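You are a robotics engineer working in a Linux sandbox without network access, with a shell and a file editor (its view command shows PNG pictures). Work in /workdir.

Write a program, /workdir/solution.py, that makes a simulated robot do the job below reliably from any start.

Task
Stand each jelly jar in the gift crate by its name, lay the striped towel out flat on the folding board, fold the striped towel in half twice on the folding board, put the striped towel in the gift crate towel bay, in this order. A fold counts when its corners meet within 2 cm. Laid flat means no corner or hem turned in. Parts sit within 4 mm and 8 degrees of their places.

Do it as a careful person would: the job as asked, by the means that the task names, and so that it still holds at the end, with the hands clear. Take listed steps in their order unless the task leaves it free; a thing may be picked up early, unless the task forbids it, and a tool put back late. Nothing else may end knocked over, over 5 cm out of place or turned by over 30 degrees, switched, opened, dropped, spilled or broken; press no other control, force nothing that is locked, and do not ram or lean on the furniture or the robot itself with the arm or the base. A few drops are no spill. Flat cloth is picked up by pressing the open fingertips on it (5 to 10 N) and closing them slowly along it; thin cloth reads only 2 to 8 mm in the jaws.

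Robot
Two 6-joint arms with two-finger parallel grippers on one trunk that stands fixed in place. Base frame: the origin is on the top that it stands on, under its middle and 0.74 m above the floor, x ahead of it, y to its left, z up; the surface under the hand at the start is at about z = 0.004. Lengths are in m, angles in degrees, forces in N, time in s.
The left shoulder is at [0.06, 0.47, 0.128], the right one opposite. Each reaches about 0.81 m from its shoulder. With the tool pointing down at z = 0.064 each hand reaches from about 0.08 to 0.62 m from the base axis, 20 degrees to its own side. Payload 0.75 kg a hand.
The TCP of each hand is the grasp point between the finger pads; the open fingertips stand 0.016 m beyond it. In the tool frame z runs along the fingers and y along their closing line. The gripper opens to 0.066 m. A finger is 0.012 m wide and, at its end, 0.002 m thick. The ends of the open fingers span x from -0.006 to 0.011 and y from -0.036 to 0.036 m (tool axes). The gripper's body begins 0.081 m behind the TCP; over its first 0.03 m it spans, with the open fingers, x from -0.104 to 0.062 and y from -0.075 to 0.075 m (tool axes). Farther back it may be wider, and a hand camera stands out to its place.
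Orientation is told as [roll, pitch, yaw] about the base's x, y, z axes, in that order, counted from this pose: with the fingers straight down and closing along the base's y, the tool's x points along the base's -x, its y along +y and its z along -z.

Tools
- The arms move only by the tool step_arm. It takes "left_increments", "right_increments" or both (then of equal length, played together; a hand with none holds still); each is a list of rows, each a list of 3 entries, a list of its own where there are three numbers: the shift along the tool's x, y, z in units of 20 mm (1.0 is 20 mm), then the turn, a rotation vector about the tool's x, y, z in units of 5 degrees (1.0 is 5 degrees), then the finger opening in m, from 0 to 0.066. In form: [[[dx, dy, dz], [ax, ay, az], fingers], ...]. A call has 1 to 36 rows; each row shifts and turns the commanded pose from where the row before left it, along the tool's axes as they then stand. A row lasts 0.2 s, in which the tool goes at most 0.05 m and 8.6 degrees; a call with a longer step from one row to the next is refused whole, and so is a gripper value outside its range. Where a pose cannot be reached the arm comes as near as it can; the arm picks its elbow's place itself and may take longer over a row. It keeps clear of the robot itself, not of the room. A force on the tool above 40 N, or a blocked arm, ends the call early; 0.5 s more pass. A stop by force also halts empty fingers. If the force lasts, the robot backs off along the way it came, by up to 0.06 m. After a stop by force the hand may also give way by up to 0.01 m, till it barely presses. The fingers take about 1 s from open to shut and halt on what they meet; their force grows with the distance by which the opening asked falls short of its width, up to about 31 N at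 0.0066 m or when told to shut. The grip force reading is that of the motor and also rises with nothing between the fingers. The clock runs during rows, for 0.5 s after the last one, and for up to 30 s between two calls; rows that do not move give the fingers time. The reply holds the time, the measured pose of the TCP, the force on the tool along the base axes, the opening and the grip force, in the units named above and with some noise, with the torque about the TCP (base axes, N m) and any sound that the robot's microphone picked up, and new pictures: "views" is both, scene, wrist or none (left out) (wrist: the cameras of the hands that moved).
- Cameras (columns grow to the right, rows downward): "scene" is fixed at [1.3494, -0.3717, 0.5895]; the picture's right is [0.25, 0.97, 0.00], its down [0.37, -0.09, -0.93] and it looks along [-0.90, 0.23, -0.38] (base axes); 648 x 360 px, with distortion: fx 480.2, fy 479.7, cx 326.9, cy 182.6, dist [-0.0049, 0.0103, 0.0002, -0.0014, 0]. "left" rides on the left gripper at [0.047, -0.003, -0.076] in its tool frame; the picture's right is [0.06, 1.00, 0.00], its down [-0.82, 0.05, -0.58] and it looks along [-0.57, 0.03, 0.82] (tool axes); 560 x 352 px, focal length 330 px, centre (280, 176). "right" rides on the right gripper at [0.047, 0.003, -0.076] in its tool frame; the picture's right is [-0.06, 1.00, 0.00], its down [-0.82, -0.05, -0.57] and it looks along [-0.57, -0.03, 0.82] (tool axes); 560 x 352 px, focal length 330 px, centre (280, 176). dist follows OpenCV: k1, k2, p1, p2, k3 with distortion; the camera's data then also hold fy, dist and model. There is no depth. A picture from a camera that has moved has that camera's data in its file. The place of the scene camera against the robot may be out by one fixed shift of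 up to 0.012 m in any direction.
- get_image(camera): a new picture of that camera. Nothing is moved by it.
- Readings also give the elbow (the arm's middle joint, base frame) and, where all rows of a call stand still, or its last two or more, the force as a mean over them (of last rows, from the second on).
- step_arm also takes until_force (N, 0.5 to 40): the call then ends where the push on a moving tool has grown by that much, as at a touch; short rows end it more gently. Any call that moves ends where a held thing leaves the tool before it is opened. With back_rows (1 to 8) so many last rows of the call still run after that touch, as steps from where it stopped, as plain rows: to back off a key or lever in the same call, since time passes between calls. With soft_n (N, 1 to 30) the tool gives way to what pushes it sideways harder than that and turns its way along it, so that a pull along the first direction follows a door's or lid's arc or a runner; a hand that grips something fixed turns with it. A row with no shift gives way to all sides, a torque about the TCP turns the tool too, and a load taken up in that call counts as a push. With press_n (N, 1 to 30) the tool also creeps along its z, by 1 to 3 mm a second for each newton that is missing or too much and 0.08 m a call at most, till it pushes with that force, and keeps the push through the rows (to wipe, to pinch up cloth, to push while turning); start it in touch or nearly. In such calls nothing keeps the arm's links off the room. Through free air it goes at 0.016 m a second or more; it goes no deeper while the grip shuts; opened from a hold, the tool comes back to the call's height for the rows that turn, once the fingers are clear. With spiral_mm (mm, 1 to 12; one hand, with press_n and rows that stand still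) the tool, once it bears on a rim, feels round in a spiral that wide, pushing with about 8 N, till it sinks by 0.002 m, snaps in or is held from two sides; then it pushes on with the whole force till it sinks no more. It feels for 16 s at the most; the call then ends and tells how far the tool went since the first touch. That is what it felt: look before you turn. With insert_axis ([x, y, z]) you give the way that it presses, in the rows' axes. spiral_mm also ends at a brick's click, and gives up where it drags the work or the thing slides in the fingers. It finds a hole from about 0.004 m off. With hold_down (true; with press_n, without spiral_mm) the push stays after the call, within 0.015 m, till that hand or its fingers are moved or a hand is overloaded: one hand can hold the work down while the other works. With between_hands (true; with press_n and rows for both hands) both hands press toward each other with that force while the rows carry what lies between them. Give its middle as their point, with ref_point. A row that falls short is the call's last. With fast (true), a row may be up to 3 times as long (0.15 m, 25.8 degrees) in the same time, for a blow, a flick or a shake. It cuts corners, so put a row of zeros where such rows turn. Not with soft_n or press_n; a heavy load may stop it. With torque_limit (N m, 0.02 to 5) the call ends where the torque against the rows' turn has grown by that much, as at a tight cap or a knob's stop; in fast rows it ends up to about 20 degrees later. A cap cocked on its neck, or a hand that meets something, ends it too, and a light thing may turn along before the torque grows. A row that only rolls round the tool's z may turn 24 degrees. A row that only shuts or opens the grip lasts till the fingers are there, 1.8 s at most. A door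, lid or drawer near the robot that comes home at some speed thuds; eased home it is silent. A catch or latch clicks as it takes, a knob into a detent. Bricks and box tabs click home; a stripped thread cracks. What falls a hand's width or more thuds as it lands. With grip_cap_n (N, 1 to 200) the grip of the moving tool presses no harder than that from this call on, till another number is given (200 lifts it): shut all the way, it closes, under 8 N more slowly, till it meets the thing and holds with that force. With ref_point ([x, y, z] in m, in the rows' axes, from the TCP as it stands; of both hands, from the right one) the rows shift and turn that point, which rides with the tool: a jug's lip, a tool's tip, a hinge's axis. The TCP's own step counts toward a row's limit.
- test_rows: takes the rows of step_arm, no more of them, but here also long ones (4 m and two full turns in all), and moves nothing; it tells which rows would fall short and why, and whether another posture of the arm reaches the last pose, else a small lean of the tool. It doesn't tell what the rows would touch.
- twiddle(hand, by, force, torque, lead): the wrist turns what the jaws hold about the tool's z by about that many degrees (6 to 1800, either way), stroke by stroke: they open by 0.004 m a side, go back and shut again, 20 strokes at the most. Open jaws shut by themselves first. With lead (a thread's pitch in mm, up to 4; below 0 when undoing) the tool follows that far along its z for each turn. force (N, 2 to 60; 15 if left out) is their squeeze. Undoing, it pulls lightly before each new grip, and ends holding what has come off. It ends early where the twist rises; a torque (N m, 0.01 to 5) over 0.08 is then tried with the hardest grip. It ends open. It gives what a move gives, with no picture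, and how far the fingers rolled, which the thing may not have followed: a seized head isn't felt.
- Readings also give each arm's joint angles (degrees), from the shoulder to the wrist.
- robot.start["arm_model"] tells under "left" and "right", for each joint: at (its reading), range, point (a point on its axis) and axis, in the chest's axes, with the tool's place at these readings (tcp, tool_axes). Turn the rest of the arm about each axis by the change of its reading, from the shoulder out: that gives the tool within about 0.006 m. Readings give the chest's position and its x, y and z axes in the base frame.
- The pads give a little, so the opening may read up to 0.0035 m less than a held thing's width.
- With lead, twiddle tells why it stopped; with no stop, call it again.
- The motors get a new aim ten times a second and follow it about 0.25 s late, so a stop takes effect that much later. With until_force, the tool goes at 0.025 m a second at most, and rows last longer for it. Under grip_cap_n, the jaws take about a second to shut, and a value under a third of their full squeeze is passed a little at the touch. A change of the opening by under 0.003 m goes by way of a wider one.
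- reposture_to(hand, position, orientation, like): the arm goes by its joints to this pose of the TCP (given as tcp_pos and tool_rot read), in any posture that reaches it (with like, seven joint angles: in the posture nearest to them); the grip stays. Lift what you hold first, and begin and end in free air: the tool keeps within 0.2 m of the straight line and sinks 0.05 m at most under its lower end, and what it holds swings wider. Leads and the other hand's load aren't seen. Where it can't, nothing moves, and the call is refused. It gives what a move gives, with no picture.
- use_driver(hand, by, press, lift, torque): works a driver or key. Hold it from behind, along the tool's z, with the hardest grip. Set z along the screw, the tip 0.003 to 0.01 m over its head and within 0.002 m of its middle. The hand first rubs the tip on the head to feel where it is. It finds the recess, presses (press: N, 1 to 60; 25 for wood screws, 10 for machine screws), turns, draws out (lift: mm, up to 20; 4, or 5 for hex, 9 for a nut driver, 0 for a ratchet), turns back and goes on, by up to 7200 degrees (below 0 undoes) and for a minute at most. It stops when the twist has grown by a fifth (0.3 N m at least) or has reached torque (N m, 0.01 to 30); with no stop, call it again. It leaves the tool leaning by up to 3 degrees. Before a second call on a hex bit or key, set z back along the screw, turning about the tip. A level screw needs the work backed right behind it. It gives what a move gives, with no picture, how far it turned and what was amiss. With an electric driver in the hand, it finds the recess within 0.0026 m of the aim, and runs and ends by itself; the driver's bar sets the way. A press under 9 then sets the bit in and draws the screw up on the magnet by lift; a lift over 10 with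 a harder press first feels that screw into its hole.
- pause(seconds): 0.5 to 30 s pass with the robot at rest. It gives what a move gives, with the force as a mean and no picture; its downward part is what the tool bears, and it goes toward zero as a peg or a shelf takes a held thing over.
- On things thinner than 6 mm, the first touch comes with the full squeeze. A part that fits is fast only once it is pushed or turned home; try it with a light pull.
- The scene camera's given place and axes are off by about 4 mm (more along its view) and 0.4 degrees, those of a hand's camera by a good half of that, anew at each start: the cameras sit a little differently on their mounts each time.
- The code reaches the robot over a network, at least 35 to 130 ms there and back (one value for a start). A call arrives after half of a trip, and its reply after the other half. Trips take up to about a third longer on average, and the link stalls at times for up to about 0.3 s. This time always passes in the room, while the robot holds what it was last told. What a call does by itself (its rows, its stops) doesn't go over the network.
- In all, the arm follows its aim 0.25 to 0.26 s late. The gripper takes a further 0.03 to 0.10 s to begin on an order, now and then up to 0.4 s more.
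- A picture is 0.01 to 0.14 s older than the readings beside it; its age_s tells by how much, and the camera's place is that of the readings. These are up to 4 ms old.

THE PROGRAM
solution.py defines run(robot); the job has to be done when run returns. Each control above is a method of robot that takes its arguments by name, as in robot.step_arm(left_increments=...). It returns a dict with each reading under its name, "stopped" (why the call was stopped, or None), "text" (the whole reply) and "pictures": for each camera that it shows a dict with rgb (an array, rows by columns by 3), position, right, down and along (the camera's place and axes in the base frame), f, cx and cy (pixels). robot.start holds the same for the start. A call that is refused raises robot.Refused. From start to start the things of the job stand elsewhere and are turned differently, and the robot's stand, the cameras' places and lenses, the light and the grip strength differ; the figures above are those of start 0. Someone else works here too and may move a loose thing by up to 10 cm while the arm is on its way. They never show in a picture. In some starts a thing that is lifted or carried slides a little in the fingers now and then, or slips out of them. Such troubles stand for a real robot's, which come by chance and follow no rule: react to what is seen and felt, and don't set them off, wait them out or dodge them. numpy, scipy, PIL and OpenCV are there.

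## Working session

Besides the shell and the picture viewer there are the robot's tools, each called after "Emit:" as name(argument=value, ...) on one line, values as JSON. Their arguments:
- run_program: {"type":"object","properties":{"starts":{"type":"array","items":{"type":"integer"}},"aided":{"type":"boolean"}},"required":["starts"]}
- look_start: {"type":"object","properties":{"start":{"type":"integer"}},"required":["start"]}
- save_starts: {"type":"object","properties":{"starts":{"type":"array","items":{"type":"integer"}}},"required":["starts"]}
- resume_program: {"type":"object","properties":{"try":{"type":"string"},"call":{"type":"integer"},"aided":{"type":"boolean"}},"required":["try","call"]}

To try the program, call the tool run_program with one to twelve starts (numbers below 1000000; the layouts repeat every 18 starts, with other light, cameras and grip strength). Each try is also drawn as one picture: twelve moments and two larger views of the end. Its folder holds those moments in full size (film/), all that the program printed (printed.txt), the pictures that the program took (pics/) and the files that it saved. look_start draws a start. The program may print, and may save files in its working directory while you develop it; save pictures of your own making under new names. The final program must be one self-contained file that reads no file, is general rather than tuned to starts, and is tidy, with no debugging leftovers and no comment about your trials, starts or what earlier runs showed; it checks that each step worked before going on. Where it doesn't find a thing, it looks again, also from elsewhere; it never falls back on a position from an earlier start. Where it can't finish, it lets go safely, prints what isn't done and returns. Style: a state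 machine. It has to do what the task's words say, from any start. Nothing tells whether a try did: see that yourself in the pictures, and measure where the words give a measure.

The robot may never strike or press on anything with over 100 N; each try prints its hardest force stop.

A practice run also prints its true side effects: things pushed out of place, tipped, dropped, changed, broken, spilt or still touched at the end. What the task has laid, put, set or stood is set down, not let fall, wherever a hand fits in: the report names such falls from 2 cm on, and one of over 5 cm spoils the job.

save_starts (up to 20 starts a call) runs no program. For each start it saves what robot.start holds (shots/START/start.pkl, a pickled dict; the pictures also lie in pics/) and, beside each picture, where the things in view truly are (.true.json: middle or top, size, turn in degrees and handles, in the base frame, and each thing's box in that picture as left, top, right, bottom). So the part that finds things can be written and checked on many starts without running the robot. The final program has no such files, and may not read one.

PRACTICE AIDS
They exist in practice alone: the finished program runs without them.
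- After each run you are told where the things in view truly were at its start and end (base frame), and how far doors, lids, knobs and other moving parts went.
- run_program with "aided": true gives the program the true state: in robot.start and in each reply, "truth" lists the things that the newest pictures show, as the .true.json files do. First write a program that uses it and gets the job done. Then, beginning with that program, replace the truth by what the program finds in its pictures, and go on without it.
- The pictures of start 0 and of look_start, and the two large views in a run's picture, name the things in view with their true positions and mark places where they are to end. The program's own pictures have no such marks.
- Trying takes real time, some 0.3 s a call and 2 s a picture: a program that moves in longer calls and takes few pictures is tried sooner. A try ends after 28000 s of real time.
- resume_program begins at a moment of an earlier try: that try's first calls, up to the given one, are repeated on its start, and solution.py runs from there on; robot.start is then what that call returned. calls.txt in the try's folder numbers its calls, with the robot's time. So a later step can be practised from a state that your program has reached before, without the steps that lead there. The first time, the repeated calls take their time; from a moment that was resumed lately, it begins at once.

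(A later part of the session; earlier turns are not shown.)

```bash
cd /workdir/dev; cat parts_old3/70_fold.py | head -260; cat x11.py
```

```text
# ---------------------------------------------------------------- folding the towel and putting it away

class Folder:
    """Folds the towel by lifting it along its middle line and laying both halves down together."""

    SPAN = 0.135            # from the towel's middle to each hand in the first fold
    OPENING, FORCE = 0.056, 13
    SENSE, LEAN = 1, 0  # DBG
    INSET, PRESS = 0.028, None  # DBG

    def __init__(self, cloth):
        self.cloth, self.rig, self.board = cloth, cloth.rig, cloth.board

    @staticmethod
    def route(end, way, depth, slack=0.05):
        """Places for a pinch that lays what hangs `depth` below it toward `way`, and draws it on by `slack`."""
        steps = [(depth + slack, depth + 0.04), (depth + 0.7 * slack, depth + 0.008),
                 (0.75 * depth + 0.35 * slack, 0.75 * depth), (0.05, 0.038), (0.022, 0.016), (0.0, 0.013)]
        return [at_height(end - back * way, z) for back, z in steps]

    def lay(self, routes, way, lean=0):
        """Take the pinches down their routes and let go. Tells whether they held to the end."""
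        rig, arms = self.rig, list(routes)
        tilt = np.cross(UP, at_height(way, 0)) * lean
        poses = {arm: [Pose(at, spin(share * tilt) @ arm.goal.axes) for at, share in zip(route, (0, 0.1, 0.4, 1, 1, 1))]
                 for arm, route in routes.items()}
        rig.move({arm: poses[arm][:1] for arm in arms}, speed=0.1)
        rig.settle(arms, 0.003, 2)
        rig.look(); dbg('UP', pairs(rig))  # DBG
        rig.move({arm: poses[arm][1:] for arm in arms}, speed=0.1)
        rig.settle(arms, 0.003, 1)
        rig.look(); dbg('DOWN', pairs(rig))  # DBG
        return all(map(self.cloth.holds, arms))

    def let_go(self, arms, way):
        """Open away from the laid cloth, so that the ridge that was in the fingers can fall over."""
        def outward(arm):
            return arm.goal.axes[:, 1] * np.sign(arm.goal.axes[:2, 1] @ way)

        self.rig.move({arm: [Goal(arm.goal.at + 0.012 * np.where(outward(arm)[2] < -0.1, -1, 1) * outward(arm), None, 0.028)]
                       for arm in arms}, least_rows=3, rest=2)
        self.rig.move({arm: [Goal(arm.goal.at - 0.04 * arm.goal.axes[:, 2] + at_height(0.005 * way, 0))] for arm in arms}, speed=0.08)

    def iron(self, ends, yaws, way):
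        """Press the fold flat, outward from where the fingertips left it."""
        rig, arms = self.rig, list(ends)
        axes = {arm: arm.level(at_height(ends[arm] + 0.015 * way, 0.04), yaws[arm], 30).axes for arm in arms}
        self.cloth.come_down({arm: Pose(at_height(ends[arm] - 0.007 * way, 0.04), axes[arm]) for arm in arms}, 0.002, (0.012, 0.0))
        rig.look(); dbg('LOOSE', pairs(rig))  # DBG
        rig.move({arm: [Goal(at_height(ends[arm] + 0.012 * way, 0.011))] for arm in arms}, speed=0.03)
        rig.move({arm: [Goal()] for arm in arms}, least_rows=3, press_n=3)
        self.cloth.lift_off(arms)

    def finish(self, routes, way, lean=0):
        arms = list(routes)
        yaws = {arm: yaw_and_lean(arm.goal.axes)[0] for arm in arms}
        if not self.lay(routes, way, lean):
            self.cloth.put_down(arms)
            return False
        ends = {arm: arm.pose.at[:2] for arm in arms}
        self.let_go(arms, way)
        self.iron(ends, yaws, way)
        return True

    def fold_lengthwise(self, box):
        """With both hands, along the stripes. Tells whether the hands held."""
        cloth, arms = self.cloth, self.rig.arms
        way, depth = self.SENSE * box.across, (TOWEL[0] - self.OPENING) / 2
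        middle = np.array([max(box.frame.centre[0] + 0.01, 0.3) if self.SENSE > 0 else 0.205, box.frame.centre[1]])
        routes = {arm: self.route(middle + arm.side * (self.SPAN - 0.003) * box.along, way, depth) for arm in arms}
        tops = {arm: at_height(routes[arm][0][:2] + (box.frame.centre - middle + (depth + 0.01) * way), depth + 0.04) for arm in arms}
        if not cloth.pinch({arm: Grip(box.frame.place([0, arm.side * self.SPAN]), -arm.side * box.along,
                                      opening=self.OPENING, route=[tops[arm], *routes[arm]]) for arm in arms}, self.FORCE):
            cloth.put_down(arms)
            return False
        [self.rig.look(arm) for arm in arms]; dbg('WIDTHS', [arm.width for arm in arms], pairs(self.rig))  # DBG
        self.rig.move({arm: [Goal(tops[arm])] for arm in arms}, speed=0.1)
        return self.finish(routes, way, self.LEAN)

    def fold_across(self, box):
        """With the right hand, across the stripes. Returns the fold's place, near the left hand, or None."""
        cloth, right = self.cloth, self.rig.right
        way, depth = box.along, (TOWEL[1] - self.OPENING) / 2
        end = np.array([0.25, min(self.board.centre[1] + 0.15, 0.02)])
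        if not cloth.pinch({right: Grip(box.frame.centre, box.across, opening=self.OPENING)}, self.FORCE):
            cloth.put_down([right])
            return None
        self.rig.look(right); dbg('WIDTHS', right.width, pairs(self.rig))  # DBG
        self.rig.go(right, Goal(at_height(box.frame.centre - 0.02 * way, depth + 0.04)), speed=0.1)
        return end if self.finish({right: self.route(end, way, depth)}, way) else None

    def stow(self, box, crate):
        """With the left hand, by the last fold, and laid down in the bay the same side up."""
        cloth, left = self.cloth, self.rig.left
        way, depth = toward(crate.yaw), TOWEL[1] / 2 - self.INSET - self.OPENING / 2
        route = self.route(crate.place(BAY) + (0.106 - self.INSET) * way, way, depth, 0.025)
        spot = box.frame.place([0, box.size[1] / 2 - self.INSET])
        if not cloth.pinch({left: Grip(spot, box.across, opening=self.OPENING)}, self.FORCE):
            cloth.put_down([left])
            return False
        self.rig.look(left); dbg('WIDTHS', left.width, pairs(self.rig))  # DBG
        high, inward = depth + 0.09, box.frame.yaw
        cloth.carry({left: [(*spot, 0.09, inward), (*(spot + 0.02 * box.along), high, inward)]}, 0.1)
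        self.rig.look(); dbg('LIFTED', pairs(self.rig))  # DBG
        cloth.carry({left: [(*(route[0][:2] + 0.02 * way), high, crate.yaw - 90)]}, 0.1)
        if not self.lay({left: route}, way):
            return False
        if self.PRESS:
            self.rig.go(left, Goal(), least_rows=4, press_n=self.PRESS)
            self.rig.go(left, Goal(opening=0.055), least_rows=8, rest=1, press_n=self.PRESS)
        else:
            self.rig.go(left, Goal(left.goal.at + at_height(0.008 * way, 0), None, 0.05), least_rows=5, rest=2)
        self.rig.look(left)  # DBG
        cloth.lift_off([left])
        return True

    def take_out(self, outline, crate):
        """Lift the towel out of the crate and put it on the board. Tells whether the hand held."""
        cloth, left = self.cloth, self.rig.left
        spot = outline.points[length(outline.points - crate.place(BAY)).argmin()]
        held = cloth.pinch({left: Grip(spot, toward(-90))})
        x, y = self.board.place([-0.03, 0.1])
        held = held and cloth.carry({left: [(*spot, 0.3, -90), (x, y - 0.06, 0.27, -90), (x, y, 0.1, -90)]}, 0.15)
        cloth.put_down([left])
        return held
exec(open('/workdir/dev/lab.py').read())
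class TB:
    def __init__(s,C):
        C=C[:,:2]; c=C.mean(0); al=C[0]-C[3]+C[1]-C[2]; al=unit(al*np.sign(al[1])); s.along=al; s.across=toward(heading(al)-90); s.frame=Frame(c,heading(s.across))
def mid(s,d,opening=0.044,force=10,span=0.125,iron=False):
    rig,cloth=s.rig,s.cloth; arms=rig.arms; box=TB(s.see('start',None)); way=box.across
    s.near=[int(i) for i in sorted(np.argsort(s.C[:,0])[:2],key=lambda i:-s.C[i,1])]; s.far=[int(i) for i in sorted(np.argsort(s.C[:,0])[2:],key=lambda i:-s.C[i,1])]
    depth=(0.254-opening)/2+d; end=np.array([0.325,box.frame.centre[1]])
    steps=[(depth+0.04,depth+0.03),(depth+0.02,depth-0.005),(0.75*depth+0.005,0.72*depth),(0.04,0.035),(0.015,0.018),(0,0.014)]
    routes={a:[at_height(end+a.side*(span-0.002)*box.along-b*way,z) for b,z in steps] for a in arms}
    ok=cloth.pinch({a:Grip(box.frame.place([-d,a.side*span]),-a.side*box.along,opening=opening,route=routes[a]) for a in arms},force)
    rig.look(s.L); s.see('pinched',s.R)
    rig.move({a:[Goal(at_height(a.goal.at,0.8*depth)),Goal(routes[a][0])] for a in arms},speed=0.1); rig.settle(arms,0.003,1); s.see('up',None)
    rig.move({a:[Goal(p) for p in routes[a][1:]] for a in arms},speed=0.1); rig.settle(arms,0.003,1); s.see('down',None)
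    rig.move({a:[Goal(a.goal.at+at_height(0.014*way,0),None,0.032)] for a in arms},least_rows=3,rest=2)
    rig.move({a:[Goal(a.goal.at+0.05*UP+at_height(0.005*way,0))] for a in arms},speed=0.1)
    over(s,'laid')
def over(s,tag):
    rig=s.rig; rig.make_way(s.R); s.cloth.view(s.C[:,:2].mean(0)+[0.05,0],s.R,0.4,(90,-90)); s.see(tag,s.R); mis(s)
def mis(s): print('   mismatch',[mm(s.C[t]-s.C[l]) for t,l in zip(s.near,s.far)])
def trim(s,force=6,inner=0.022,inset=0.03,tilt=1.5,anchor=0.005,sideways=True,arms=None):
    rig=s.rig; arms=arms or rig.arms; C=s.C[:,:2]; along=unit(C[s.far[0]]-C[s.far[1]]); way=toward(heading(along)-90); P={}
    for a,t,l in zip(rig.arms,s.near,s.far):
        e=C[t]-C[l]; go=e-anchor*way
        if a not in arms or go@way<0.004: continue
        u=unit(go) if sideways else way; u=toward(heading(way)+np.clip(wrap(heading(u)-heading(way)),-25,25))
        out=C[l]+anchor*way-a.side*inset*along; stroke=min((go@way)/(u@way),0.062-inner); o=stroke+inner
        p=a.level(at_height(out+o/2*u,BOARD_TOP),heading(u)-90*a.side,30); x,y=tilt*u
        P[a]=(Pose(p.at,spin([y,-x,0])@p.axes),o,u,stroke)
    if not P: return
    rig.move({a:[Goal(*a.upright(at_height(p.at,0.07),yaw_and_lean(p.axes)[0]),o)] for a,(p,o,u,k) in P.items()})
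    rig.close_in({a:[Goal(p.at+h*UP,p.axes) for h in(0.028,0.016,0.008)] for a,(p,o,u,k) in P.items()},0.15)
    rig.move({a:[Goal()] for a in P},least_rows=5,press_n=force); [dbg('PRESSED',st(a),mm(a.pose.at-P[a][0].at)) for a in P]
    [rig.look(a) for a in P]
    rig.move({a:[Goal(a.goal.at-at_height(k/2*u,0),None,o-k)] for a,(p,o,u,k) in P.items()},least_rows=8,rest=2,press_n=force); [dbg('STROKED',st(a)) for a in P]
    [rig.look(a) for a in P]; s.see('stroked',None); mis(s)
    s.cloth.lift_off(list(P)); over(s,'trimmed')
run=lab('22_11')
def probe(s,L):
    rig,cloth=s.rig,s.cloth; arms=rig.arms
    for opening,force,d,span in L:
        box=TB(s.see('start %s'%((opening,force,d,span),),None))
        grips={a:Grip(box.frame.place([-d,a.side*span]),-a.side*box.along,opening=opening) for a in arms}
        poses={a:cloth.pinch_pose(a,g) for a,g in grips.items()}
        cloth.come_down(poses,opening); rig.move({a:[Goal()] for a in arms},least_rows=5,press_n=force)
        print('  ',[mm(a.pose.at-poses[a].at) for a in arms],[round(a.twist,2) for a in arms])
        rig.move({a:[Goal(opening=SHUT)] for a in arms},least_rows=7,rest=2,press_n=force)
        rig.look(s.L); s.see('  shut',s.R)
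        rig.move({a:[Goal(opening=opening+0.012)] for a in arms},least_rows=7,rest=1,press_n=force*0.6)
        cloth.lift_off(arms)
    s.see('end',None)
def catch(s,L):
    rig,R=s.rig,s.R
    for lean,opening,push,end,deep,inset in L:
        s.see('start %s'%((lean,opening,push,end,deep,inset),),None); a,b,u,n=strip(s); out=min(s.C[2][:2]@u,s.C[3][:2]@u)-b@u
        hem=Hem(b+0.127*n+0.5*out*u,u,-n,inset,heading(u)-90,lean)
        rig.go(R,hem.goal(-0.012,0.045,opening)); rig.close_in({R:[hem.goal(-0.012,BOARD_TOP+z,opening) for z in(0.025,0.013,0.005)]},0.15)
        rig.go(R,Goal(),least_rows=4,press_n=4); tip=lambda:outer(R,heading(u)); floor=tip()[2]
        info=lambda:'d%.0f z%.1f F%.0f w%.1f |'%(1e3*(tip()[:2]-hem.corner)@u,1e3*tip()[2],R.force[2],1e3*R.width); t=info()
        st1=rig.go(R,hem.goal(push,floor-deep[0],opening),speed=0.03); t+=info()
        st2=rig.go(R,hem.goal(end,floor-deep[1],SHUT),least_rows=deep[2],rest=2); t+=info(); rig.look(R)
        rig.go(R,Goal(R.pose.at+0.06*UP+at_height(0.02*u,0),hem.axes(),SHUT),speed=0.1); print('  ',t,st1,st2); s.see('   lifted',R); print('   in tool',[mm((c-R.pose.at)@R.pose.axes) for c in s.C[2:]])
        rig.go(R,Goal(hem.place(0.015,0.016)),speed=0.1); rig.go(R,hem.goal(-0.03,0.016,0.05),least_rows=5); rig.go(R,hem.goal(-0.03,0.05,0.05))
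    s.see('end',None)
def scoop(s,R,hem,push=0.02,end=0.026,deep=0.006,force=5):
    rig=s.rig; u=hem.way
    rig.go(R,hem.goal(-0.012,0.045)); rig.close_in({R:[hem.goal(-0.012,BOARD_TOP+z) for z in(0.025,0.013,0.005)]},0.15)
    rig.go(R,Goal(),least_rows=4,press_n=force); tip=lambda:outer(R,heading(u))
    info=lambda:'d%.0f z%.1f F%.0f w%.1f |'%(1e3*(tip()[:2]-hem.corner)@u,1e3*tip()[2],R.force[2],1e3*R.width); t=info()
    st1=rig.go(R,hem.goal(push,tip()[2]),speed=0.025,press_n=force); t+=info()
    st2=rig.go(R,hem.goal(end,tip()[2]-deep,SHUT),least_rows=10,rest=2,press_n=force); t+=info(); print('  ',t,st1,st2)
    rig.go(R,Goal(R.pose.at+0.025*UP,hem.axes(),SHUT),speed=0.08)
def W2(s,inset=0.06,over_=0.04,endlean=0,press=0,z=0.015,**k):
    rig,R=s.rig,s.R; s.see('start',None); a,b,u,n=strip(s); out=min(s.C[2][:2]@u,s.C[3][:2]@u)-b@u
    if n[0]<0: b=b+0.127*n; n=-n; sgn=1
    else: sgn=-1
    hem=Hem(b+0.5*out*u,u,n,inset,heading(u)-90,25); scoop(s,R,hem,**k)
    x=R.goal.at[0]; y=s.board.centre[1]-0.11; P=lambda d,z,lean=0:Goal([x,y+d,z],tool_axes(0,lean,90))
    rig.go(R,P(0.03,0.12,10),P(0.03,0.3),P(-0.05,0.375),P(-0.06,0.35),speed=0.2,rest=2); s.see('hang',None)
    rig.go(R,P(-0.02,0.315),P(0.08,0.235),P(0.2,0.135),speed=0.12); s.see('out',None)
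    rig.go(R,P(0.16,0.135),P(0.11,0.105),speed=0.1,rest=1); s.see('back',R)
    for d,h in((0.03,0.06),(0.005,0.03),(0,z)):
        C=s.C[np.argsort(s.C[:,2])[:2]][:,:2] if h>0.05 else s.C[low][:,:2]
        if h>0.05: low=np.argsort(s.C[:,2])[:2]
        c=np.array(rig.robot.truth['striped towel']['centre'][:2]); m=C.mean(0); 
        if h>0.05: u2=toward(heading(c-m+sgn*0.0635*toward(0))); print('dir',heading(u2)); u2=toward(90)
        n2=toward(heading(u2)-90); at=m+(inset-(0.127 if sgn>0 else 0))*n2+(over_+d)*u2
        rig.close_in({R:[Goal(at_height(at,h),tool_axes(heading(n2),endlean,90))]}); s.see('down',R)
    if press: rig.go(R,Goal(),least_rows=4,press_n=press)
    rig.go(R,Goal(R.goal.at-at_height(0.027*u2,0),None,0.05),least_rows=7,rest=1,**(dict(press_n=press) if press else {})); s.see('open',R)
    s.cloth.lift_off([R]); s.cloth.view(s.C[:,:2].mean(0)+[-0.05,0.08],R,0.3,(0,)); s.see('end',R); print(pairs(rig))
```

```bash
cd /workdir/dev; cat lab.py; cat x9.py; cat e10.py; cat debug.py | head -120; cat dg.sh; cat queue.txt; cat build.py
```

```text
exec(open('/workdir/dev/common.py').read())
def pop():
    q=open('/workdir/dev/queue.txt').read().split('\n'); open('/workdir/dev/queue.txt','w').write('\n'.join(q[1:])); return q[0]
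def mm(a): return (np.asarray(a)*1e3).round().astype(int).tolist()
class Lab:
    def __init__(s,robot,name):
        s.rig=Rig(robot); s.board=restore(s.rig,name); s.L,s.R=s.rig.arms; s.cloth=Cloth(s.rig,s.board); s.F=Folder(s.cloth); s.C=None; s.eye=None
    def see(s,tag,cam=0):
        s.rig.look(s.eye if cam==0 else cam); C=true_corners(s.rig); t=s.rig.robot.truth['striped towel']
        line='%s t%.0f %s | top %.0f open %.2f spread %.0f w %s'%(tag,s.rig.robot.t,' '.join(str(mm(c)).replace(' ','') for c in C),1e3*t['top_z'],t['lies_open'],1e3*max(length(a-b) for a in C for b in C),[round(a.width*1e3,1) for a in s.rig.arms if a.width<0.02])
        dbg('SEE',line); print(line); s.C=C; return C
def lab(name):
    def run(robot):
        cmd=pop(); print(cmd); dbg(cmd); s=Lab(robot,name if isinstance(name,str) else name()); t=_time.time()
        eval(cmd,globals(),dict(s=s)); print('real %.0f'%(_time.time()-t), _time.strftime('%H:%M:%S'))
    return harness(run)
def strip(s):
    C=s.C; a,b=(C[0]+C[1])[:2]/2,(C[2]+C[3])[:2]/2
    if a[1]<b[1]: a,b=b,a
    u=unit(a-b); n=toward(heading(u)-90); n=n*np.sign(n@(np.array(s.rig.robot.truth['striped towel']['centre'][:2])-(a+b)/2))
    return a,b,u,n
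def wedge(tip,way,lean,opening,hand):
    "pose whose lower fingertip is at tip, pointing toward way"
    up=at_height(np.cos(np.radians(lean))*toward(way),np.sin(np.radians(lean)))
    return Goal(tip+opening/2*up,tool_axes(way+90*hand,lean,way),opening)
def outer(a,way):
    p=a.pose; y=p.axes[:,1]*np.sign(p.axes[:2,1]@toward(way)); return p.at-a.width/2*y
def plough(s,edges,lean,push,more,opening=0.066,force=2,end_lean=None):
    "edges: arm -> (point on the hem, way, hand)"
    rig=s.rig; base={a:BOARD_TOP for a in edges}; end_lean=lean if end_lean is None else end_lean
    W=lambda a,d,z=0,l=lean,o=opening:wedge(at_height(edges[a][0]+d*toward(edges[a][1]),base[a]+z),edges[a][1],l,o,edges[a][2])
    rig.move({a:[W(a,-0.012,0.06)] for a in edges})
    rig.close_in({a:[W(a,-0.012,z) for z in(0.025,0.012,0.004)] for a in edges},0.15)
    rig.move({a:[Goal()] for a in edges},least_rows=4,press_n=force)
    info=lambda tag:[dbg(tag,'d %.1f z %.1f'%(1e3*(outer(a,edges[a][1])[:2]-edges[a][0])@toward(edges[a][1]),1e3*outer(a,edges[a][1])[2]),a.force,a.width) for a in edges]
    info('TOUCH')
    for a in edges: base[a]=outer(a,edges[a][1])[2]
    stop=rig.move({a:[W(a,push)] for a in edges},speed=0.03,press_n=force); info('PUSHED')
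    for a in edges: base[a]=outer(a,edges[a][1])[2]; s.see(' pushed '+str(stop)[:20],a)
    rig.move({a:[W(a,push+more,0,end_lean,0.0)] for a in edges},least_rows=8,rest=2,press_n=force); info('SHUT')
    return base
def trials(s,L):
    rig,R=s.rig,s.R; s.see('start')
    for k in L:
        a,b,u,n=strip(s); way=heading(u); out=min(s.C[2][:2]@u,s.C[3][:2]@u)-b@u
        hem=b+0.045*n+0.7*out*u; print(k)
        plough(s,{R:(hem,way,-1)},*k); at=R.pose.at; axes=R.goal.axes
        rig.go(R,Goal(at+0.07*UP+at_height(0.02*u,0)),speed=0.1); s.see(' lifted',R)
        rig.go(R,Goal(at+0.008*UP),speed=0.1)
        g=wedge(at+0.006*UP-at_height(0.045*u,0),way,k[0],0.05,-1); rig.go(R,g,least_rows=6); rig.go(R,Goal(g.at+0.05*UP-at_height(0.02*u,0)),speed=0.1); s.see(' released',R)
exec(open('/workdir/dev/lab.py').read())
STOP=['take_out','jars']
def stop(job,state):
    print('%s@%d'%(state,job.rig.robot.t),end=' ')
    return state in STOP or state=='spread' and job.box is not None
Job.stop=stop
NAME='22_11'; FIRST='spread'
def survey(job):
    cmd=pop(); dbg('CMD',cmd); exec(cmd,globals())
    rig=job.rig; job.board=restore(rig,NAME); job.jar_work,job.cloth=Jars(rig,job.board),Cloth(rig,job.board)
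    job.spreader,job.folder=Spreader(job.cloth),Folder(job.cloth); job.likely=job.board.centre
    job.jar_work.crate=Frame(job.board.place([0.035,0.385]),job.board.yaw)
    return FIRST
Job.survey=survey
_free=Job.free_hands
run=harness(run)
exec(open('/workdir/dev/common.py').read())
LIMIT=640
def stop(job,state):
    t=job.rig.robot.t
    if state=='jars' and not hasattr(job,'k'):
        k=job.k=START//18+START%18; F=job.folder
        F.SENSE,F.LEAN=((1,0),(-1,30))[k%2]; F.INSET=(0.028,0.052)[k//2%2]; F.PRESS=(None,4)[k%3==0]
        dbg('VARIANT',F.SENSE,F.INSET,F.PRESS)
    if state!=getattr(job,'last',None): print('%s@%d'%(state,t),end=' '); job.last=state
    return state in('spread','take_out') and t>LIMIT
Job.stop=stop
run=harness(run)
import pickle as _pickle, time as _time, traceback as _tb, sys as _sys
np.set_printoptions(precision=4,suppress=True,linewidth=200)
_F=open('dbg.txt','w')
def dbg(*a):
    _F.write(' '.join(str(x) for x in a)+'\n'); _F.flush()
class Spy:
    def __init__(s,robot):
        s._r=robot; s.start=robot.start; s.Refused=robot.Refused; s.n=0; s.t=0; s.truth={}; s.log=[]; s.views=[]; s._take(robot.start)
    def _take(s,r):
        for t in r.get('truth',[]) or []: s.truth[t['name']]=t
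        s.t=r.get('time',s.t)
    def __getattr__(s,name):
        f=getattr(s._r,name)
        def g(**kw):
            r=f(**kw); s.n+=1; s._take(r); s.last=r
            fr=_sys._getframe(1); names=[]
            while fr and len(names)<3:
                if fr.f_code.co_name not in('move','go','look','<dictcomp>','<genexpr>','_look'): names.append(fr.f_code.co_name)
                fr=fr.f_back
            s.where='<'.join(names)
            if name=='get_image':
                t=s.truth.get('striped towel',{}) if r.get('truth') else {}
                dbg('#%d t%.0f PIC%d'%(s.n,s.t,len(s.views)),kw['camera'],s.where,t.get('own_corners',''),t.get('lies_open',''),t.get('top_z',''))
            else:
                hs=[h for h in('left','right') if h+'_increments' in kw or kw.get('hand')==h]
                dbg('#%d t%.0f'%(s.n,s.t),s.where,{k:v for k,v in kw.items() if 'incr' not in k and k!='views'} or '',*['%s%d %s %s F%s w%s'%(h[0].upper(),len(kw.get(h+'_increments',[])),r[h+'_tcp_pos'],r[h+'_tool_rot'],r[h+'_ft_force'],r[h+'_grip_width']) for h in hs],r['stopped'] or '',*[l for l in r['text'].split('\n') if not l.startswith(('time','left_','right_','chest','left joints','right joints')) and l!=r['stopped']])
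            s.log.append({k:v for k,v in r.items() if k not in('pictures','text')})
            return r
        return g
_look0=Rig.look
def _look(self,arm=None,*a,**k):
    v=_look0(self,arm,*a,**k); r=self.robot
    r.views.append(dict(n=r.n,t=r.t,where=r.where,cam=arm.name if arm else 'scene',png=cv2.imencode('.png',v.rgb)[1],view={k:(tuple(x) if k=='told' else x) for k,x in v.__dict__.items() if k not in('rgb','arm') and not k.startswith('_')},
        truth={t['name']:t for t in r.last.get('truth',[]) or []},poses={x.name:(*x.pose,x.width) for x in self.arms},errors={x.name:x.errors for x in self.arms}))
    return v
Rig.look=_look
def harness(fn):
    def run(robot):
        s=Spy(robot); t0=_time.time()
        try: fn(s)
        except Exception as e:
            dbg(_tb.format_exc()); print('EXC',repr(e))
        finally:
            dbg('real time',round(_time.time()-t0))
            _pickle.dump(dict(views=s.views,log=s.log,start={k:v for k,v in robot.start.items() if k!='pictures'}),open('dump.pkl','wb'))
    return run
def draw(o,name,pts=(),tips=True):
    im=np.uint8(o.rgb[...,::-1]).copy()
    cs,_=cv2.findContours(np.uint8(o.mask),cv2.RETR_EXTERNAL,cv2.CHAIN_APPROX_NONE); cv2.drawContours(im,cs,-1,(0,255,0),1)
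    px=lambda p:tuple(int(round(x)) for x in o.grid.index(p)[::-1])
    for t in (o.tips() if tips else []):
        cv2.line(im,px(t.at),px(t.at+0.025*t.inward),(0,0,255),2); cv2.line(im,px(t.at),px(t.at+0.03*t.long_edge),(0,255,255),2); cv2.putText(im,'%d'%t.flaw,px(t.at-0.02*t.inward),0,0.6,(255,0,255),2)
    for p in pts: cv2.circle(im,px(np.asarray(p)),5,(0,255,255),2)
    cv2.imwrite('o_%s.png'%name,im)
grep -h "^NOTE\|^RESULT\|^HEM\|^STATE\|^LOWER\|^CMD\|Error\|Trouble" ../runs/$(printf %03d $1)_*start${2:-*}/dbg.txt | sed 's/array//g; s/, /,/g' | cut -c1-${3:-230}
"""build.py [exp]: concatenates parts into solution.py; with an experiment file it adds the debug wrapper."""
import glob,sys,os
D=os.path.dirname(os.path.abspath(__file__))
def core(): return "\n\n".join(open(f).read() for f in sorted(glob.glob(D+'/parts/*.py')))
if __name__=='__main__':
    s=core(); open(D+'/core.py','w').write(s)
    if len(sys.argv)>1 and sys.argv[1]!='final':
        s+="\n\n"+open(D+'/debug.py').read()+"\n\n"+open(D+'/'+sys.argv[1]).read()
    if sys.argv[1:]==['final']: s=''.join(l for l in s.splitlines(True) if '# DBG' not in l)
    if len(sys.argv)>1:
        compile(s,'solution.py','exec'); open(D+'/../solution.py','w').write(s); print(len(s.splitlines()),'lines')
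```

```bash
cd /workdir/dev; cat parts/20_arm.py; cat parts/40_outline.py
```

```text
# ---------------------------------------------------------------- arms

Goal = namedtuple("Goal", "at axes opening", defaults=(None, None, None))    # None: stays as it is


class Arm:
    """Kinematics, calibration and state of one arm."""

    UPPER_ARM = np.array([0.06, 0.0, 0.30])
    FOREARM = 0.30
    HAND = 0.1997 + FINGERTIP
    WRIST_TO_TOOL = turn(1, 90)
    CAMERA_AT = np.array([0.047, 0.0, -0.076 - FINGERTIP])
    CAMERA_PITCH = 35.0

    def __init__(self, name, start):
        model = start["arm_model"][name]
        self.name = name
        self.side = 1.0 if name == "left" else -1.0
        self.senses = np.array([-self.side, 1, 1, -self.side, 1, -self.side])
        self.shoulder = np.add(start["chest position"], model["point"][1])
        self.limits = np.delete(model["range"], 2, axis=0)
        self.errors = np.zeros(12)      # joint offsets, then the camera's turn and shift on its mount
        self.opening = OPEN
        self.take_readings(start)
        self.aim = self.reading         # the commanded pose, in the readings' terms
        self.goal = self.pose           # where the last move was to end, in true terms

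    def take_readings(self, reply):
        axes = Rotation.from_euler("xyz", reply[self.name + "_tool_rot"], degrees=True).as_matrix() @ FINGERS_DOWN
        self.reading = Pose(np.array(reply[self.name + "_tcp_pos"]) + FINGERTIP * axes[:, 2], axes)
        self.joints = np.delete(reply[self.name + "_joint angles"], 2)
        self.width = reply[self.name + "_grip_width"]
        self.force = np.array(reply[self.name + "_ft_force"])
        self.twist = reply[self.name + "_torque"] @ axes[:, 0]      # that one fingertip bearing more gives

    def forward(self, joints):
        q = joints * self.senses
        upper = turn(2, q[0]) @ turn(1, q[1])
        lower = upper @ turn(1, q[2] - 90)
        hand = lower @ turn(0, q[3]) @ turn(1, q[4]) @ turn(0, q[5])
        at = self.shoulder + upper @ self.UPPER_ARM + self.FOREARM * lower[:, 0] + self.HAND * hand[:, 0]
        return Pose(at, hand @ self.WRIST_TO_TOOL)

    def inverse(self, pose):
        """Joint angles for a pose, with the arm stretched toward it where it is out of reach."""
        wrist = pose.at - self.HAND * pose.axes[:, 2] - self.shoulder
        span, upper = length(wrist), length(self.UPPER_ARM)
        rise = np.degrees(np.arcsin(wrist[2] / span))
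        at_shoulder, at_wrist = (np.degrees(np.arccos(np.clip((a * a + span * span - b * b) / (2 * a * span), -1, 1)))
                                 for a, b in ((upper, self.FOREARM), (self.FOREARM, upper)))
        shoulder = heading(self.UPPER_ARM[::2]) - rise - at_shoulder
        slope = at_wrist - rise
        hand = (turn(2, heading(wrist)) @ turn(1, slope)).T @ pose.axes @ self.WRIST_TO_TOOL.T
        wrist_joints = np.degrees([np.arctan2(hand[1, 0], -hand[2, 0]), np.arccos(np.clip(hand[0, 0], -1, 1)),
                                   np.arctan2(hand[0, 1], hand[0, 2])])
        return np.array([heading(wrist), shoulder, slope + 90 - shoulder, *wrist_joints]) * self.senses

    def offset_by(self, pose, joints, offsets):
        """The pose, carried along with the hand as the joints turn by the offsets."""
        before, after = self.forward(joints), self.forward(joints + offsets)
        change = after.axes @ before.axes.T
        return Pose(after.at + change @ (pose.at - before.at), change @ pose.axes)

    @property
    def pose(self):
        return self.offset_by(self.reading, self.joints, self.errors[:6])

    def as_read(self, pose):
        return self.offset_by(pose, self.inverse(pose), -self.errors[:6])

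    def camera(self, told, joints, errors):
        """True pose of the hand camera from the one that came with its picture."""
        at, axes = self.offset_by(told, joints, errors[:6])
        return Pose(at + axes @ errors[9:], axes @ spin(errors[6:9]))

    def reaches(self, pose):
        """Whether the arm gets there with room to spare, short of a stretched elbow or a straight wrist."""
        joints = self.inverse(pose) - self.errors[:6]
        inside = (joints > self.limits[:, 0] + 4) & (joints < self.limits[:, 1] - 4)
        return inside.all() and joints[2] > 32 and joints[4] > 15 and abs(joints[3]) < 100

    def upright(self, at, yaw, pitch=0.0):
        """The pose at this place, yaw and pitch that leans no farther away from the shoulder than it has to."""
        for away in np.arange(0, 81, 2.0):
            lean = pitch * toward(yaw) + away * toward(self.bearing(at))
            pose = Pose(np.array(at, float), tool_axes(yaw, length(lean), heading(lean)))
            if self.reaches(pose):
                return pose
        raise Trouble(f"the {self.name} hand does not reach {np.round(at, 2)}")

    def level(self, at, yaw, most):
        """The most upright pose at this place and yaw that has both fingertips equally high, or None."""
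        for lean in sorted(np.arange(-most, most + 1, 2.0), key=abs):
            pose = Pose(np.array(at, float), tool_axes(yaw, lean))
            if self.reaches(pose):
                return pose
        return None

    def roll(self, at, yaw):
        """About how far the wrist is turned from its middle at this place and yaw."""
        return wrap(yaw - self.bearing(at))

    def bearing(self, point):
        return heading(np.asarray(point)[:2] - self.shoulder[:2])

    def viewpoint(self, target, yaw, lean, distance):
        """The pose in which the camera looks at the target from that distance."""
        sight = tool_axes(yaw, lean + self.CAMERA_PITCH)[:, 2]
        axes = tool_axes(yaw, lean)
        return Pose(target - distance * sight - axes @ self.CAMERA_AT, axes)

    def by_least_turn(self, yaws):
        now = self.roll(self.goal.at, yaw_and_lean(self.goal.axes)[0])
        return sorted(yaws, key=lambda yaw: abs(self.roll(self.goal.at, yaw) - now))

    def vantage(self, target, distance, yaws, least_lean=-35):
        """A viewpoint in reach that looks as steeply down as it can, from one of these yaws."""
        for reach in distance * np.array([1.0, 0.9, 0.8, 0.7, 0.6]):
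            for lean in range(least_lean, least_lean + 35 if reach > 0.75 * distance else 40, 5):
                for yaw in yaws:
                    pose = self.viewpoint(target, yaw, lean, reach)
                    if self.reaches(pose) and self.is_clear(pose):
                        return pose
        raise Trouble(f"the {self.name} camera finds no view of {np.round(target, 2)}")

    def is_clear(self, pose):
        """Whether the hand keeps away from the table, its own shoulder and the pole in the middle."""
        hand = pose.at - np.outer([0.0, 0.1, 0.2], pose.axes[:, 2])
        return (pose.at[2] > 0.1 and length(hand[:, :2] - self.shoulder[:2]).min() > 0.13
                and length(hand[:, :2]).min() > 0.15)

    def between(self, start, end, share):
        """A pose on the straight way between two others, which does not turn the wrist through its stop."""
        (yaw, lean), (end_yaw, end_lean) = yaw_and_lean(start.axes), yaw_and_lean(end.axes)
        yaw += share * (self.roll(end.at, end_yaw) - self.roll(start.at, yaw)
                        + wrap(self.bearing(end.at) - self.bearing(start.at)))
        lean = lean + share * (end_lean - lean)
        return Pose(start.at + share * (end.at - start.at), tool_axes(yaw, length(lean), heading(lean)))

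    def rows_to(self, goal, count):
        """`count` rows of step_arm along the straight way to the goal."""
        start, opening = self.goal, self.opening
        left_over = self.as_read(start)
        lag = self.aim.at - left_over.at, spin_between(left_over.axes, self.aim.axes)
        rows = []
        for share in np.arange(1, count + 1) / count:
            at, axes = self.as_read(self.between(start, goal, share))
            aim = Pose(at + (1 - share) * lag[0], axes @ spin((1 - share) * lag[1]))
            shift = aim.at - self.aim.at - FINGERTIP * (aim.axes[:, 2] - self.aim.axes[:, 2])
            self.opening = opening + share * (goal.opening - opening)
            rows.append([(shift @ self.aim.axes / 0.02).tolist(), (spin_between(self.aim.axes, aim.axes) / 5).tolist(),
                         float(np.clip(self.opening, SHUT, OPEN))])
            self.aim = aim
        self.goal = Pose(goal.at, goal.axes)
        return rows

    def complete(self, goal):
        goal = Goal(*goal)
        return Goal(self.goal.at if goal.at is None else np.array(goal.at, float),
                    self.goal.axes if goal.axes is None else goal.axes,
                    self.opening if goal.opening is None else goal.opening)

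    def rows_needed(self, goal, speed):
        """Rows that keep a move within the speed and within what a row may do."""
        poses = [self.aim] + [self.as_read(self.between(self.goal, goal, share)) for share in np.arange(7) / 6]
        angles, ways = np.array([(length(spin_between(a.axes, b.axes)), length(a.at - b.at))
                                 for a, b in zip(poses, poses[1:])]).T
        angle = angles[0] + 6 * angles[1:].max()
        way = ways[0] + 6 * ways[1:].max() + FINGERTIP * np.radians(angle)
        return int(np.ceil(max(way / min(0.2 * speed, 0.045), angle / 7.8, 1e-3)))


class Rig:
    """Both arms and the cameras, in true terms."""

    MOST_ROWS = 36

    def __init__(self, robot):
        self.robot = robot
        self.left, self.right = Arm("left", robot.start), Arm("right", robot.start)
        self.arms = (self.left, self.right)
        self.scene_errors = np.zeros(6)     # the scene camera's turn and shift

    def other(self, arm):
        return self.right if arm is self.left else self.left

    def move(self, paths, speed=0.2, least_rows=1, rest=0, **options):
        """Take each arm through its goals, in step with the other. Returns why it was stopped, or None."""
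        rows = {arm: [] for arm in paths}
        for leg in zip(*paths.values()):
            goals = {arm: arm.complete(goal) for arm, goal in zip(paths, leg)}
            count = max(least_rows, *(arm.rows_needed(goal, speed) for arm, goal in goals.items()))
            for arm, goal in goals.items():
                rows[arm] += arm.rows_to(goal, count)
        for arm in paths:
            rows[arm] += [[[0, 0, 0], [0, 0, 0], rows[arm][-1][2]]] * rest
        for first in range(0, max(map(len, rows.values())), self.MOST_ROWS):
            call = {arm.name + "_increments": rows[arm][first:first + self.MOST_ROWS] for arm in paths}
            reply = self.robot.step_arm(**call, views="none", **options)
            for arm in self.arms:
                arm.take_readings(reply)
            if reply["stopped"] or "press_n" in options:
                for arm in paths:
                    arm.aim, arm.goal = arm.reading, arm.pose
            if reply["stopped"]:
                return reply["stopped"]
        return None

    def go(self, arm, *goals, **options):
        return self.move({arm: goals}, **options)

    def travel(self, arm, pose, opening=None):
        """Take a free hand to a pose, in an arc round its shoulder, and let it come to rest."""
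        at, axes = arm.between(arm.goal, pose, 0.5)
        first, half, last = (length(point[:2] - arm.shoulder[:2]) for point in (arm.goal.at, at, pose.at))
        outward = max(min(first, last, 0.25) - half, 0) * toward(arm.bearing(at))
        self.go(arm, Goal(at + at_height(outward, 0), axes), Goal(*pose, opening), speed=0.25, rest=1)

    def park(self, arm):
        self.travel(arm, Pose(np.array([0.3, arm.side * 0.4, 0.25]), tool_axes(-arm.side * 30)), OPEN)

    def make_way(self, arm):
        """Park the other arm, unless it is over on its own side already."""
        other = self.other(arm)
        if other.side * other.goal.at[1] < 0.3:
            self.park(other)

    def settle(self, arms, within=0.0015, tries=3):
        """Make up for sag and friction until the readings agree with the last goals."""
        for _ in range(tries):
            off = [arm for arm in arms if length(arm.pose.at - arm.goal.at) > within
                   or length(spin_between(arm.pose.axes, arm.goal.axes)) > 600 * within]
            if not off:
                return
            for arm in off:
                arm.aim = arm.reading
            self.move({arm: [Goal()] for arm in off})

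    def close_in(self, paths, speed=0.08):
        """Go through goals that all lead one way, making up on each leg for the lag that the last one showed."""
        for leg in zip(*paths.values()):
            self.move({arm: [goal] for arm, goal in zip(paths, leg)}, speed)
            for arm in paths:
                arm.aim = arm.reading

    def look(self, arm=None):
        """A new picture from an arm's camera, or from the scene camera."""
        name = arm.name if arm else "scene"
        view = View(self.robot.get_image(camera=name)["pictures"][name])
        view.arm, view.told = arm, Pose(view.at, view.axes)
        view.joints, view.opening = (arm.joints, arm.opening) if arm else (None, None)
        view.at, view.axes = self.camera(view, arm.errors if arm else self.scene_errors)
        return view

    @staticmethod
    def camera(view, errors):
        if view.arm:
            return view.arm.camera(view.told, view.joints, errors)
        return Pose(view.told.at + errors[3:], view.told.axes @ spin(errors[:3]))
# ---------------------------------------------------------------- seeing the towel

# A point of the outline that sticks out. `flaw` tells in degrees how far it is from a true corner of the
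# towel, which is square and has one edge, the long one, along the stripes.
Tip = namedtuple("Tip", "at inward angle flaw long_edge")


def finger_mask(views):
    """The pixels that the open fingers cover: those that are dark in all these views of one hand."""
    dark = np.max([view.rgb.max(axis=2) for view in views], axis=0) < 95
    return cv2.dilate(cv2.morphologyEx(np.uint8(dark), cv2.MORPH_OPEN, disc(2)), disc(5)) > 0


def biggest_part(mask, counted):
    """The connected part of a mask that has the most counted cells, without holes."""
    parts, count = ndimage.label(mask)
    if not count:
        return np.zeros(mask.shape, bool)
    return ndimage.binary_fill_holes(parts == 1 + np.bincount(parts[counted], minlength=2)[1:].argmax())


def stripes_in(rgb, where):
    """Heading of the stripes in a raster, and how well they agree on it (0 to 1)."""
    whiteness = ndimage.gaussian_filter(np.minimum((rgb[..., 0] + 4) / (rgb[..., 2] + 4), 1), 1.0)
    along_rows, along_columns = (slope[where] for slope in np.gradient(whiteness))
    slopes = (along_rows + 1j * along_columns) ** 2
    return np.degrees(np.angle(slopes.sum())) / 2 + 90, abs(slopes.sum()) / max(abs(slopes).sum(), 1e-9)


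class Hanging:
    """The towel as the scene camera sees it hang from the hands, on the upright plane (y, z) through them."""

    def __init__(self, view, hands):
        middle = np.mean(hands, axis=0)
        grid = Grid((middle[1], middle[2] / 2 + 0.02), (0.2, middle[2] / 2), 0.002)
        points = np.insert(grid.points(), 0, middle[0], axis=-1)
        self.rgb = view.colours(view.project(points))
        red, green, blue = np.moveaxis(ndimage.gaussian_filter(self.rgb, (1, 1, 0)), -1, 0)
        before_pole = abs(unit((points - view.at)[..., :2]) @ [view.at[1], -view.at[0]]) < 0.022
        blue = (blue > np.where(before_pole, 1.9, 1.15) * red + 6) & (blue > green)
        joined = cv2.morphologyEx(np.uint8(blue), cv2.MORPH_CLOSE, disc(7)) > 0
        self.mask = joined & biggest_part(cv2.dilate(np.uint8(joined), disc(13)), blue)
        y, z = grid.place(np.argwhere(self.mask)).T
        self.length = middle[2] - z.min(initial=middle[2]) + 0.012         # with the white hem
        self.sag = middle[2] - z[abs(y - middle[1]) < 0.015].max(initial=0.0)
        self.stripes = wrap(stripes_in(self.rgb, cv2.erode(np.uint8(self.mask), disc(5)) > 0)[0], 180)


class Outline:
    """The towel as seen from above, from one or more views. Where views overlap, the first counts."""

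    def __init__(self, views, centre, half=0.35, z=BOARD_TOP + 0.002, cell=0.001):
        self.grid = Grid(centre, half, cell)
        self.rgb = np.zeros(self.grid.shape + (3,), np.float32)
        self.seen = np.zeros(self.grid.shape, bool)
        for view in views:
            pixels = view.project(at_height(self.grid.points(), z)).astype(np.float32)
            free = np.pad(np.ones(np.subtract(view.rgb.shape[:2], 4), np.uint8), 2)
            if view.arm and view.opening != SHUT:
                free[view.arm.fingers] = 0
            new = (cv2.remap(free, pixels, None, cv2.INTER_NEAREST) > 0) & ~self.seen
            self.rgb[new] = view.colours(pixels)[new]
            self.seen |= new
        red, green, blue = np.moveaxis(self.rgb + 4, -1, 0)
        self.blue = self.seen & (blue > 1.25 * red) & (blue > 1.05 * green) & (blue > 35)
        self.blue = cv2.morphologyEx(np.uint8(self.blue), cv2.MORPH_OPEN, disc(1)) > 0
        from_blue = ndimage.distance_transform_edt(~self.blue) * cell
        table = (from_blue > 0.01) & (from_blue < 0.04) & is_table(self.rgb)
        palest_table = np.percentile((blue / red)[table], 98) if table.sum() > 50 else 0.0
        white = self.seen & (blue > max(0.76, palest_table + 0.05) * red) & (blue > 70)
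        cloth = np.uint8(self.blue | (white & (from_blue < 0.01)))
        cloth = cv2.morphologyEx(cloth, cv2.MORPH_CLOSE, disc(round(0.003 / cell)))
        self.mask = biggest_part(cloth, self.blue)
        self.area = self.mask.sum() * cell ** 2
        self.points = self.grid.place(np.argwhere(self.mask))
        self.hidden = ndimage.distance_transform_edt(self.seen) * cell     # distance to what is not seen

    def border(self):
        """The outline's points in order, and whether each is a true edge rather than the end of the view."""
        contours, _ = cv2.findContours(np.uint8(self.mask), cv2.RETR_EXTERNAL, cv2.CHAIN_APPROX_NONE)
        index = max(contours, key=len)[:, 0, ::-1]
        return self.grid.place(index), self.hidden[tuple(index.T)] > 0.004

    def edge(self, corner, inward, along):
        """How far inward of a corner's place lies the edge that leads `along` from there. None if it is not seen."""
        steps = np.arange(-0.035, 0.03, 0.001)
        lanes = corner + np.arange(0.012, 0.085, 0.002)[:, None, None] * along + steps[:, None] * inward
        cloth, wood = (self.grid.read(mask, lanes) > 0.5 for mask in (self.mask, is_wood(self.rgb) & ~self.mask))
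        found = steps[4:][np.nonzero(wood[:, :-4] & ~cloth[:, 3:-1] & cloth[:, 4:])[1]]
        return np.median(found) - 0.0005 if len(found) > 8 else None

    def stripes(self, point, radius):
        near = length(self.grid.points() - point) < radius
        return stripes_in(self.rgb, near & (cv2.erode(np.uint8(self.mask), disc(4)) > 0))

    def tips(self, radius=0.025):
        """The corners of the outline, best first."""
        if self.area < 0.001:
            return []
        points, true_edge = self.border()
        kernel = disc(round(radius / self.grid.cell)).astype(np.float32)
        cover = cv2.filter2D(np.float32(self.mask | ~self.seen), -1, kernel / kernel.sum())
        angles = 360 * self.grid.read(cover, points)
        sharpest = ndimage.minimum_filter1d(angles, round(1.6 * radius / self.grid.cell), mode="wrap")
        tips = []
        for i in sorted(np.flatnonzero((angles == sharpest) & (angles < 155) & true_edge), key=angles.__getitem__):
            if all(length(points[i] - tip.at) > 0.02 for tip in tips):
                tips.append(self.tip(np.roll(points, -i, axis=0)))
        return sorted(tips, key=lambda tip: tip.flaw)

    def tip(self, points):
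        """The tip at the first of the outline's points, from the straight lines of its two edges."""
        middles, ways, bends = [], [], []
        for side in (points[:60], points[:-61:-1]):
            away = np.maximum.accumulate(length(side - points[0]))
            edge = side[(away > 0.006) & (away < 0.036)] if away[-1] > 0.012 else side
            way, across = np.linalg.svd(edge - edge.mean(axis=0), full_matrices=False)[2]
            middles.append(edge.mean(axis=0))
            ways.append(way * np.sign(way @ (middles[-1] - points[0])))
            bends.append(np.std(edge @ across))
        angle = abs(wrap(heading(ways[0]) - heading(ways[1])))
        at = middles[0] + ways[0] * np.linalg.lstsq(np.transpose([ways[0], -ways[1]]), middles[1] - middles[0])[0][0]
        blunt = length(at - points[0])
        at = at if blunt < 0.006 else points[0]
        inward = unit(unit(middles[0] - at) + unit(middles[1] - at))
        stripes, clear = self.stripes(at + 0.02 * inward, 0.028)
        askew = [abs(wrap(heading(way) - stripes, 180)) for way in ways]
        flaw = 0.7 * abs(angle - 90) + min(askew) + 60 * (1 - clear) + 5000 * sum(bends) + 1000 * min(blunt, 0.01)
        return Tip(at, inward, angle, flaw, ways[int(np.argmin(askew))])
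```

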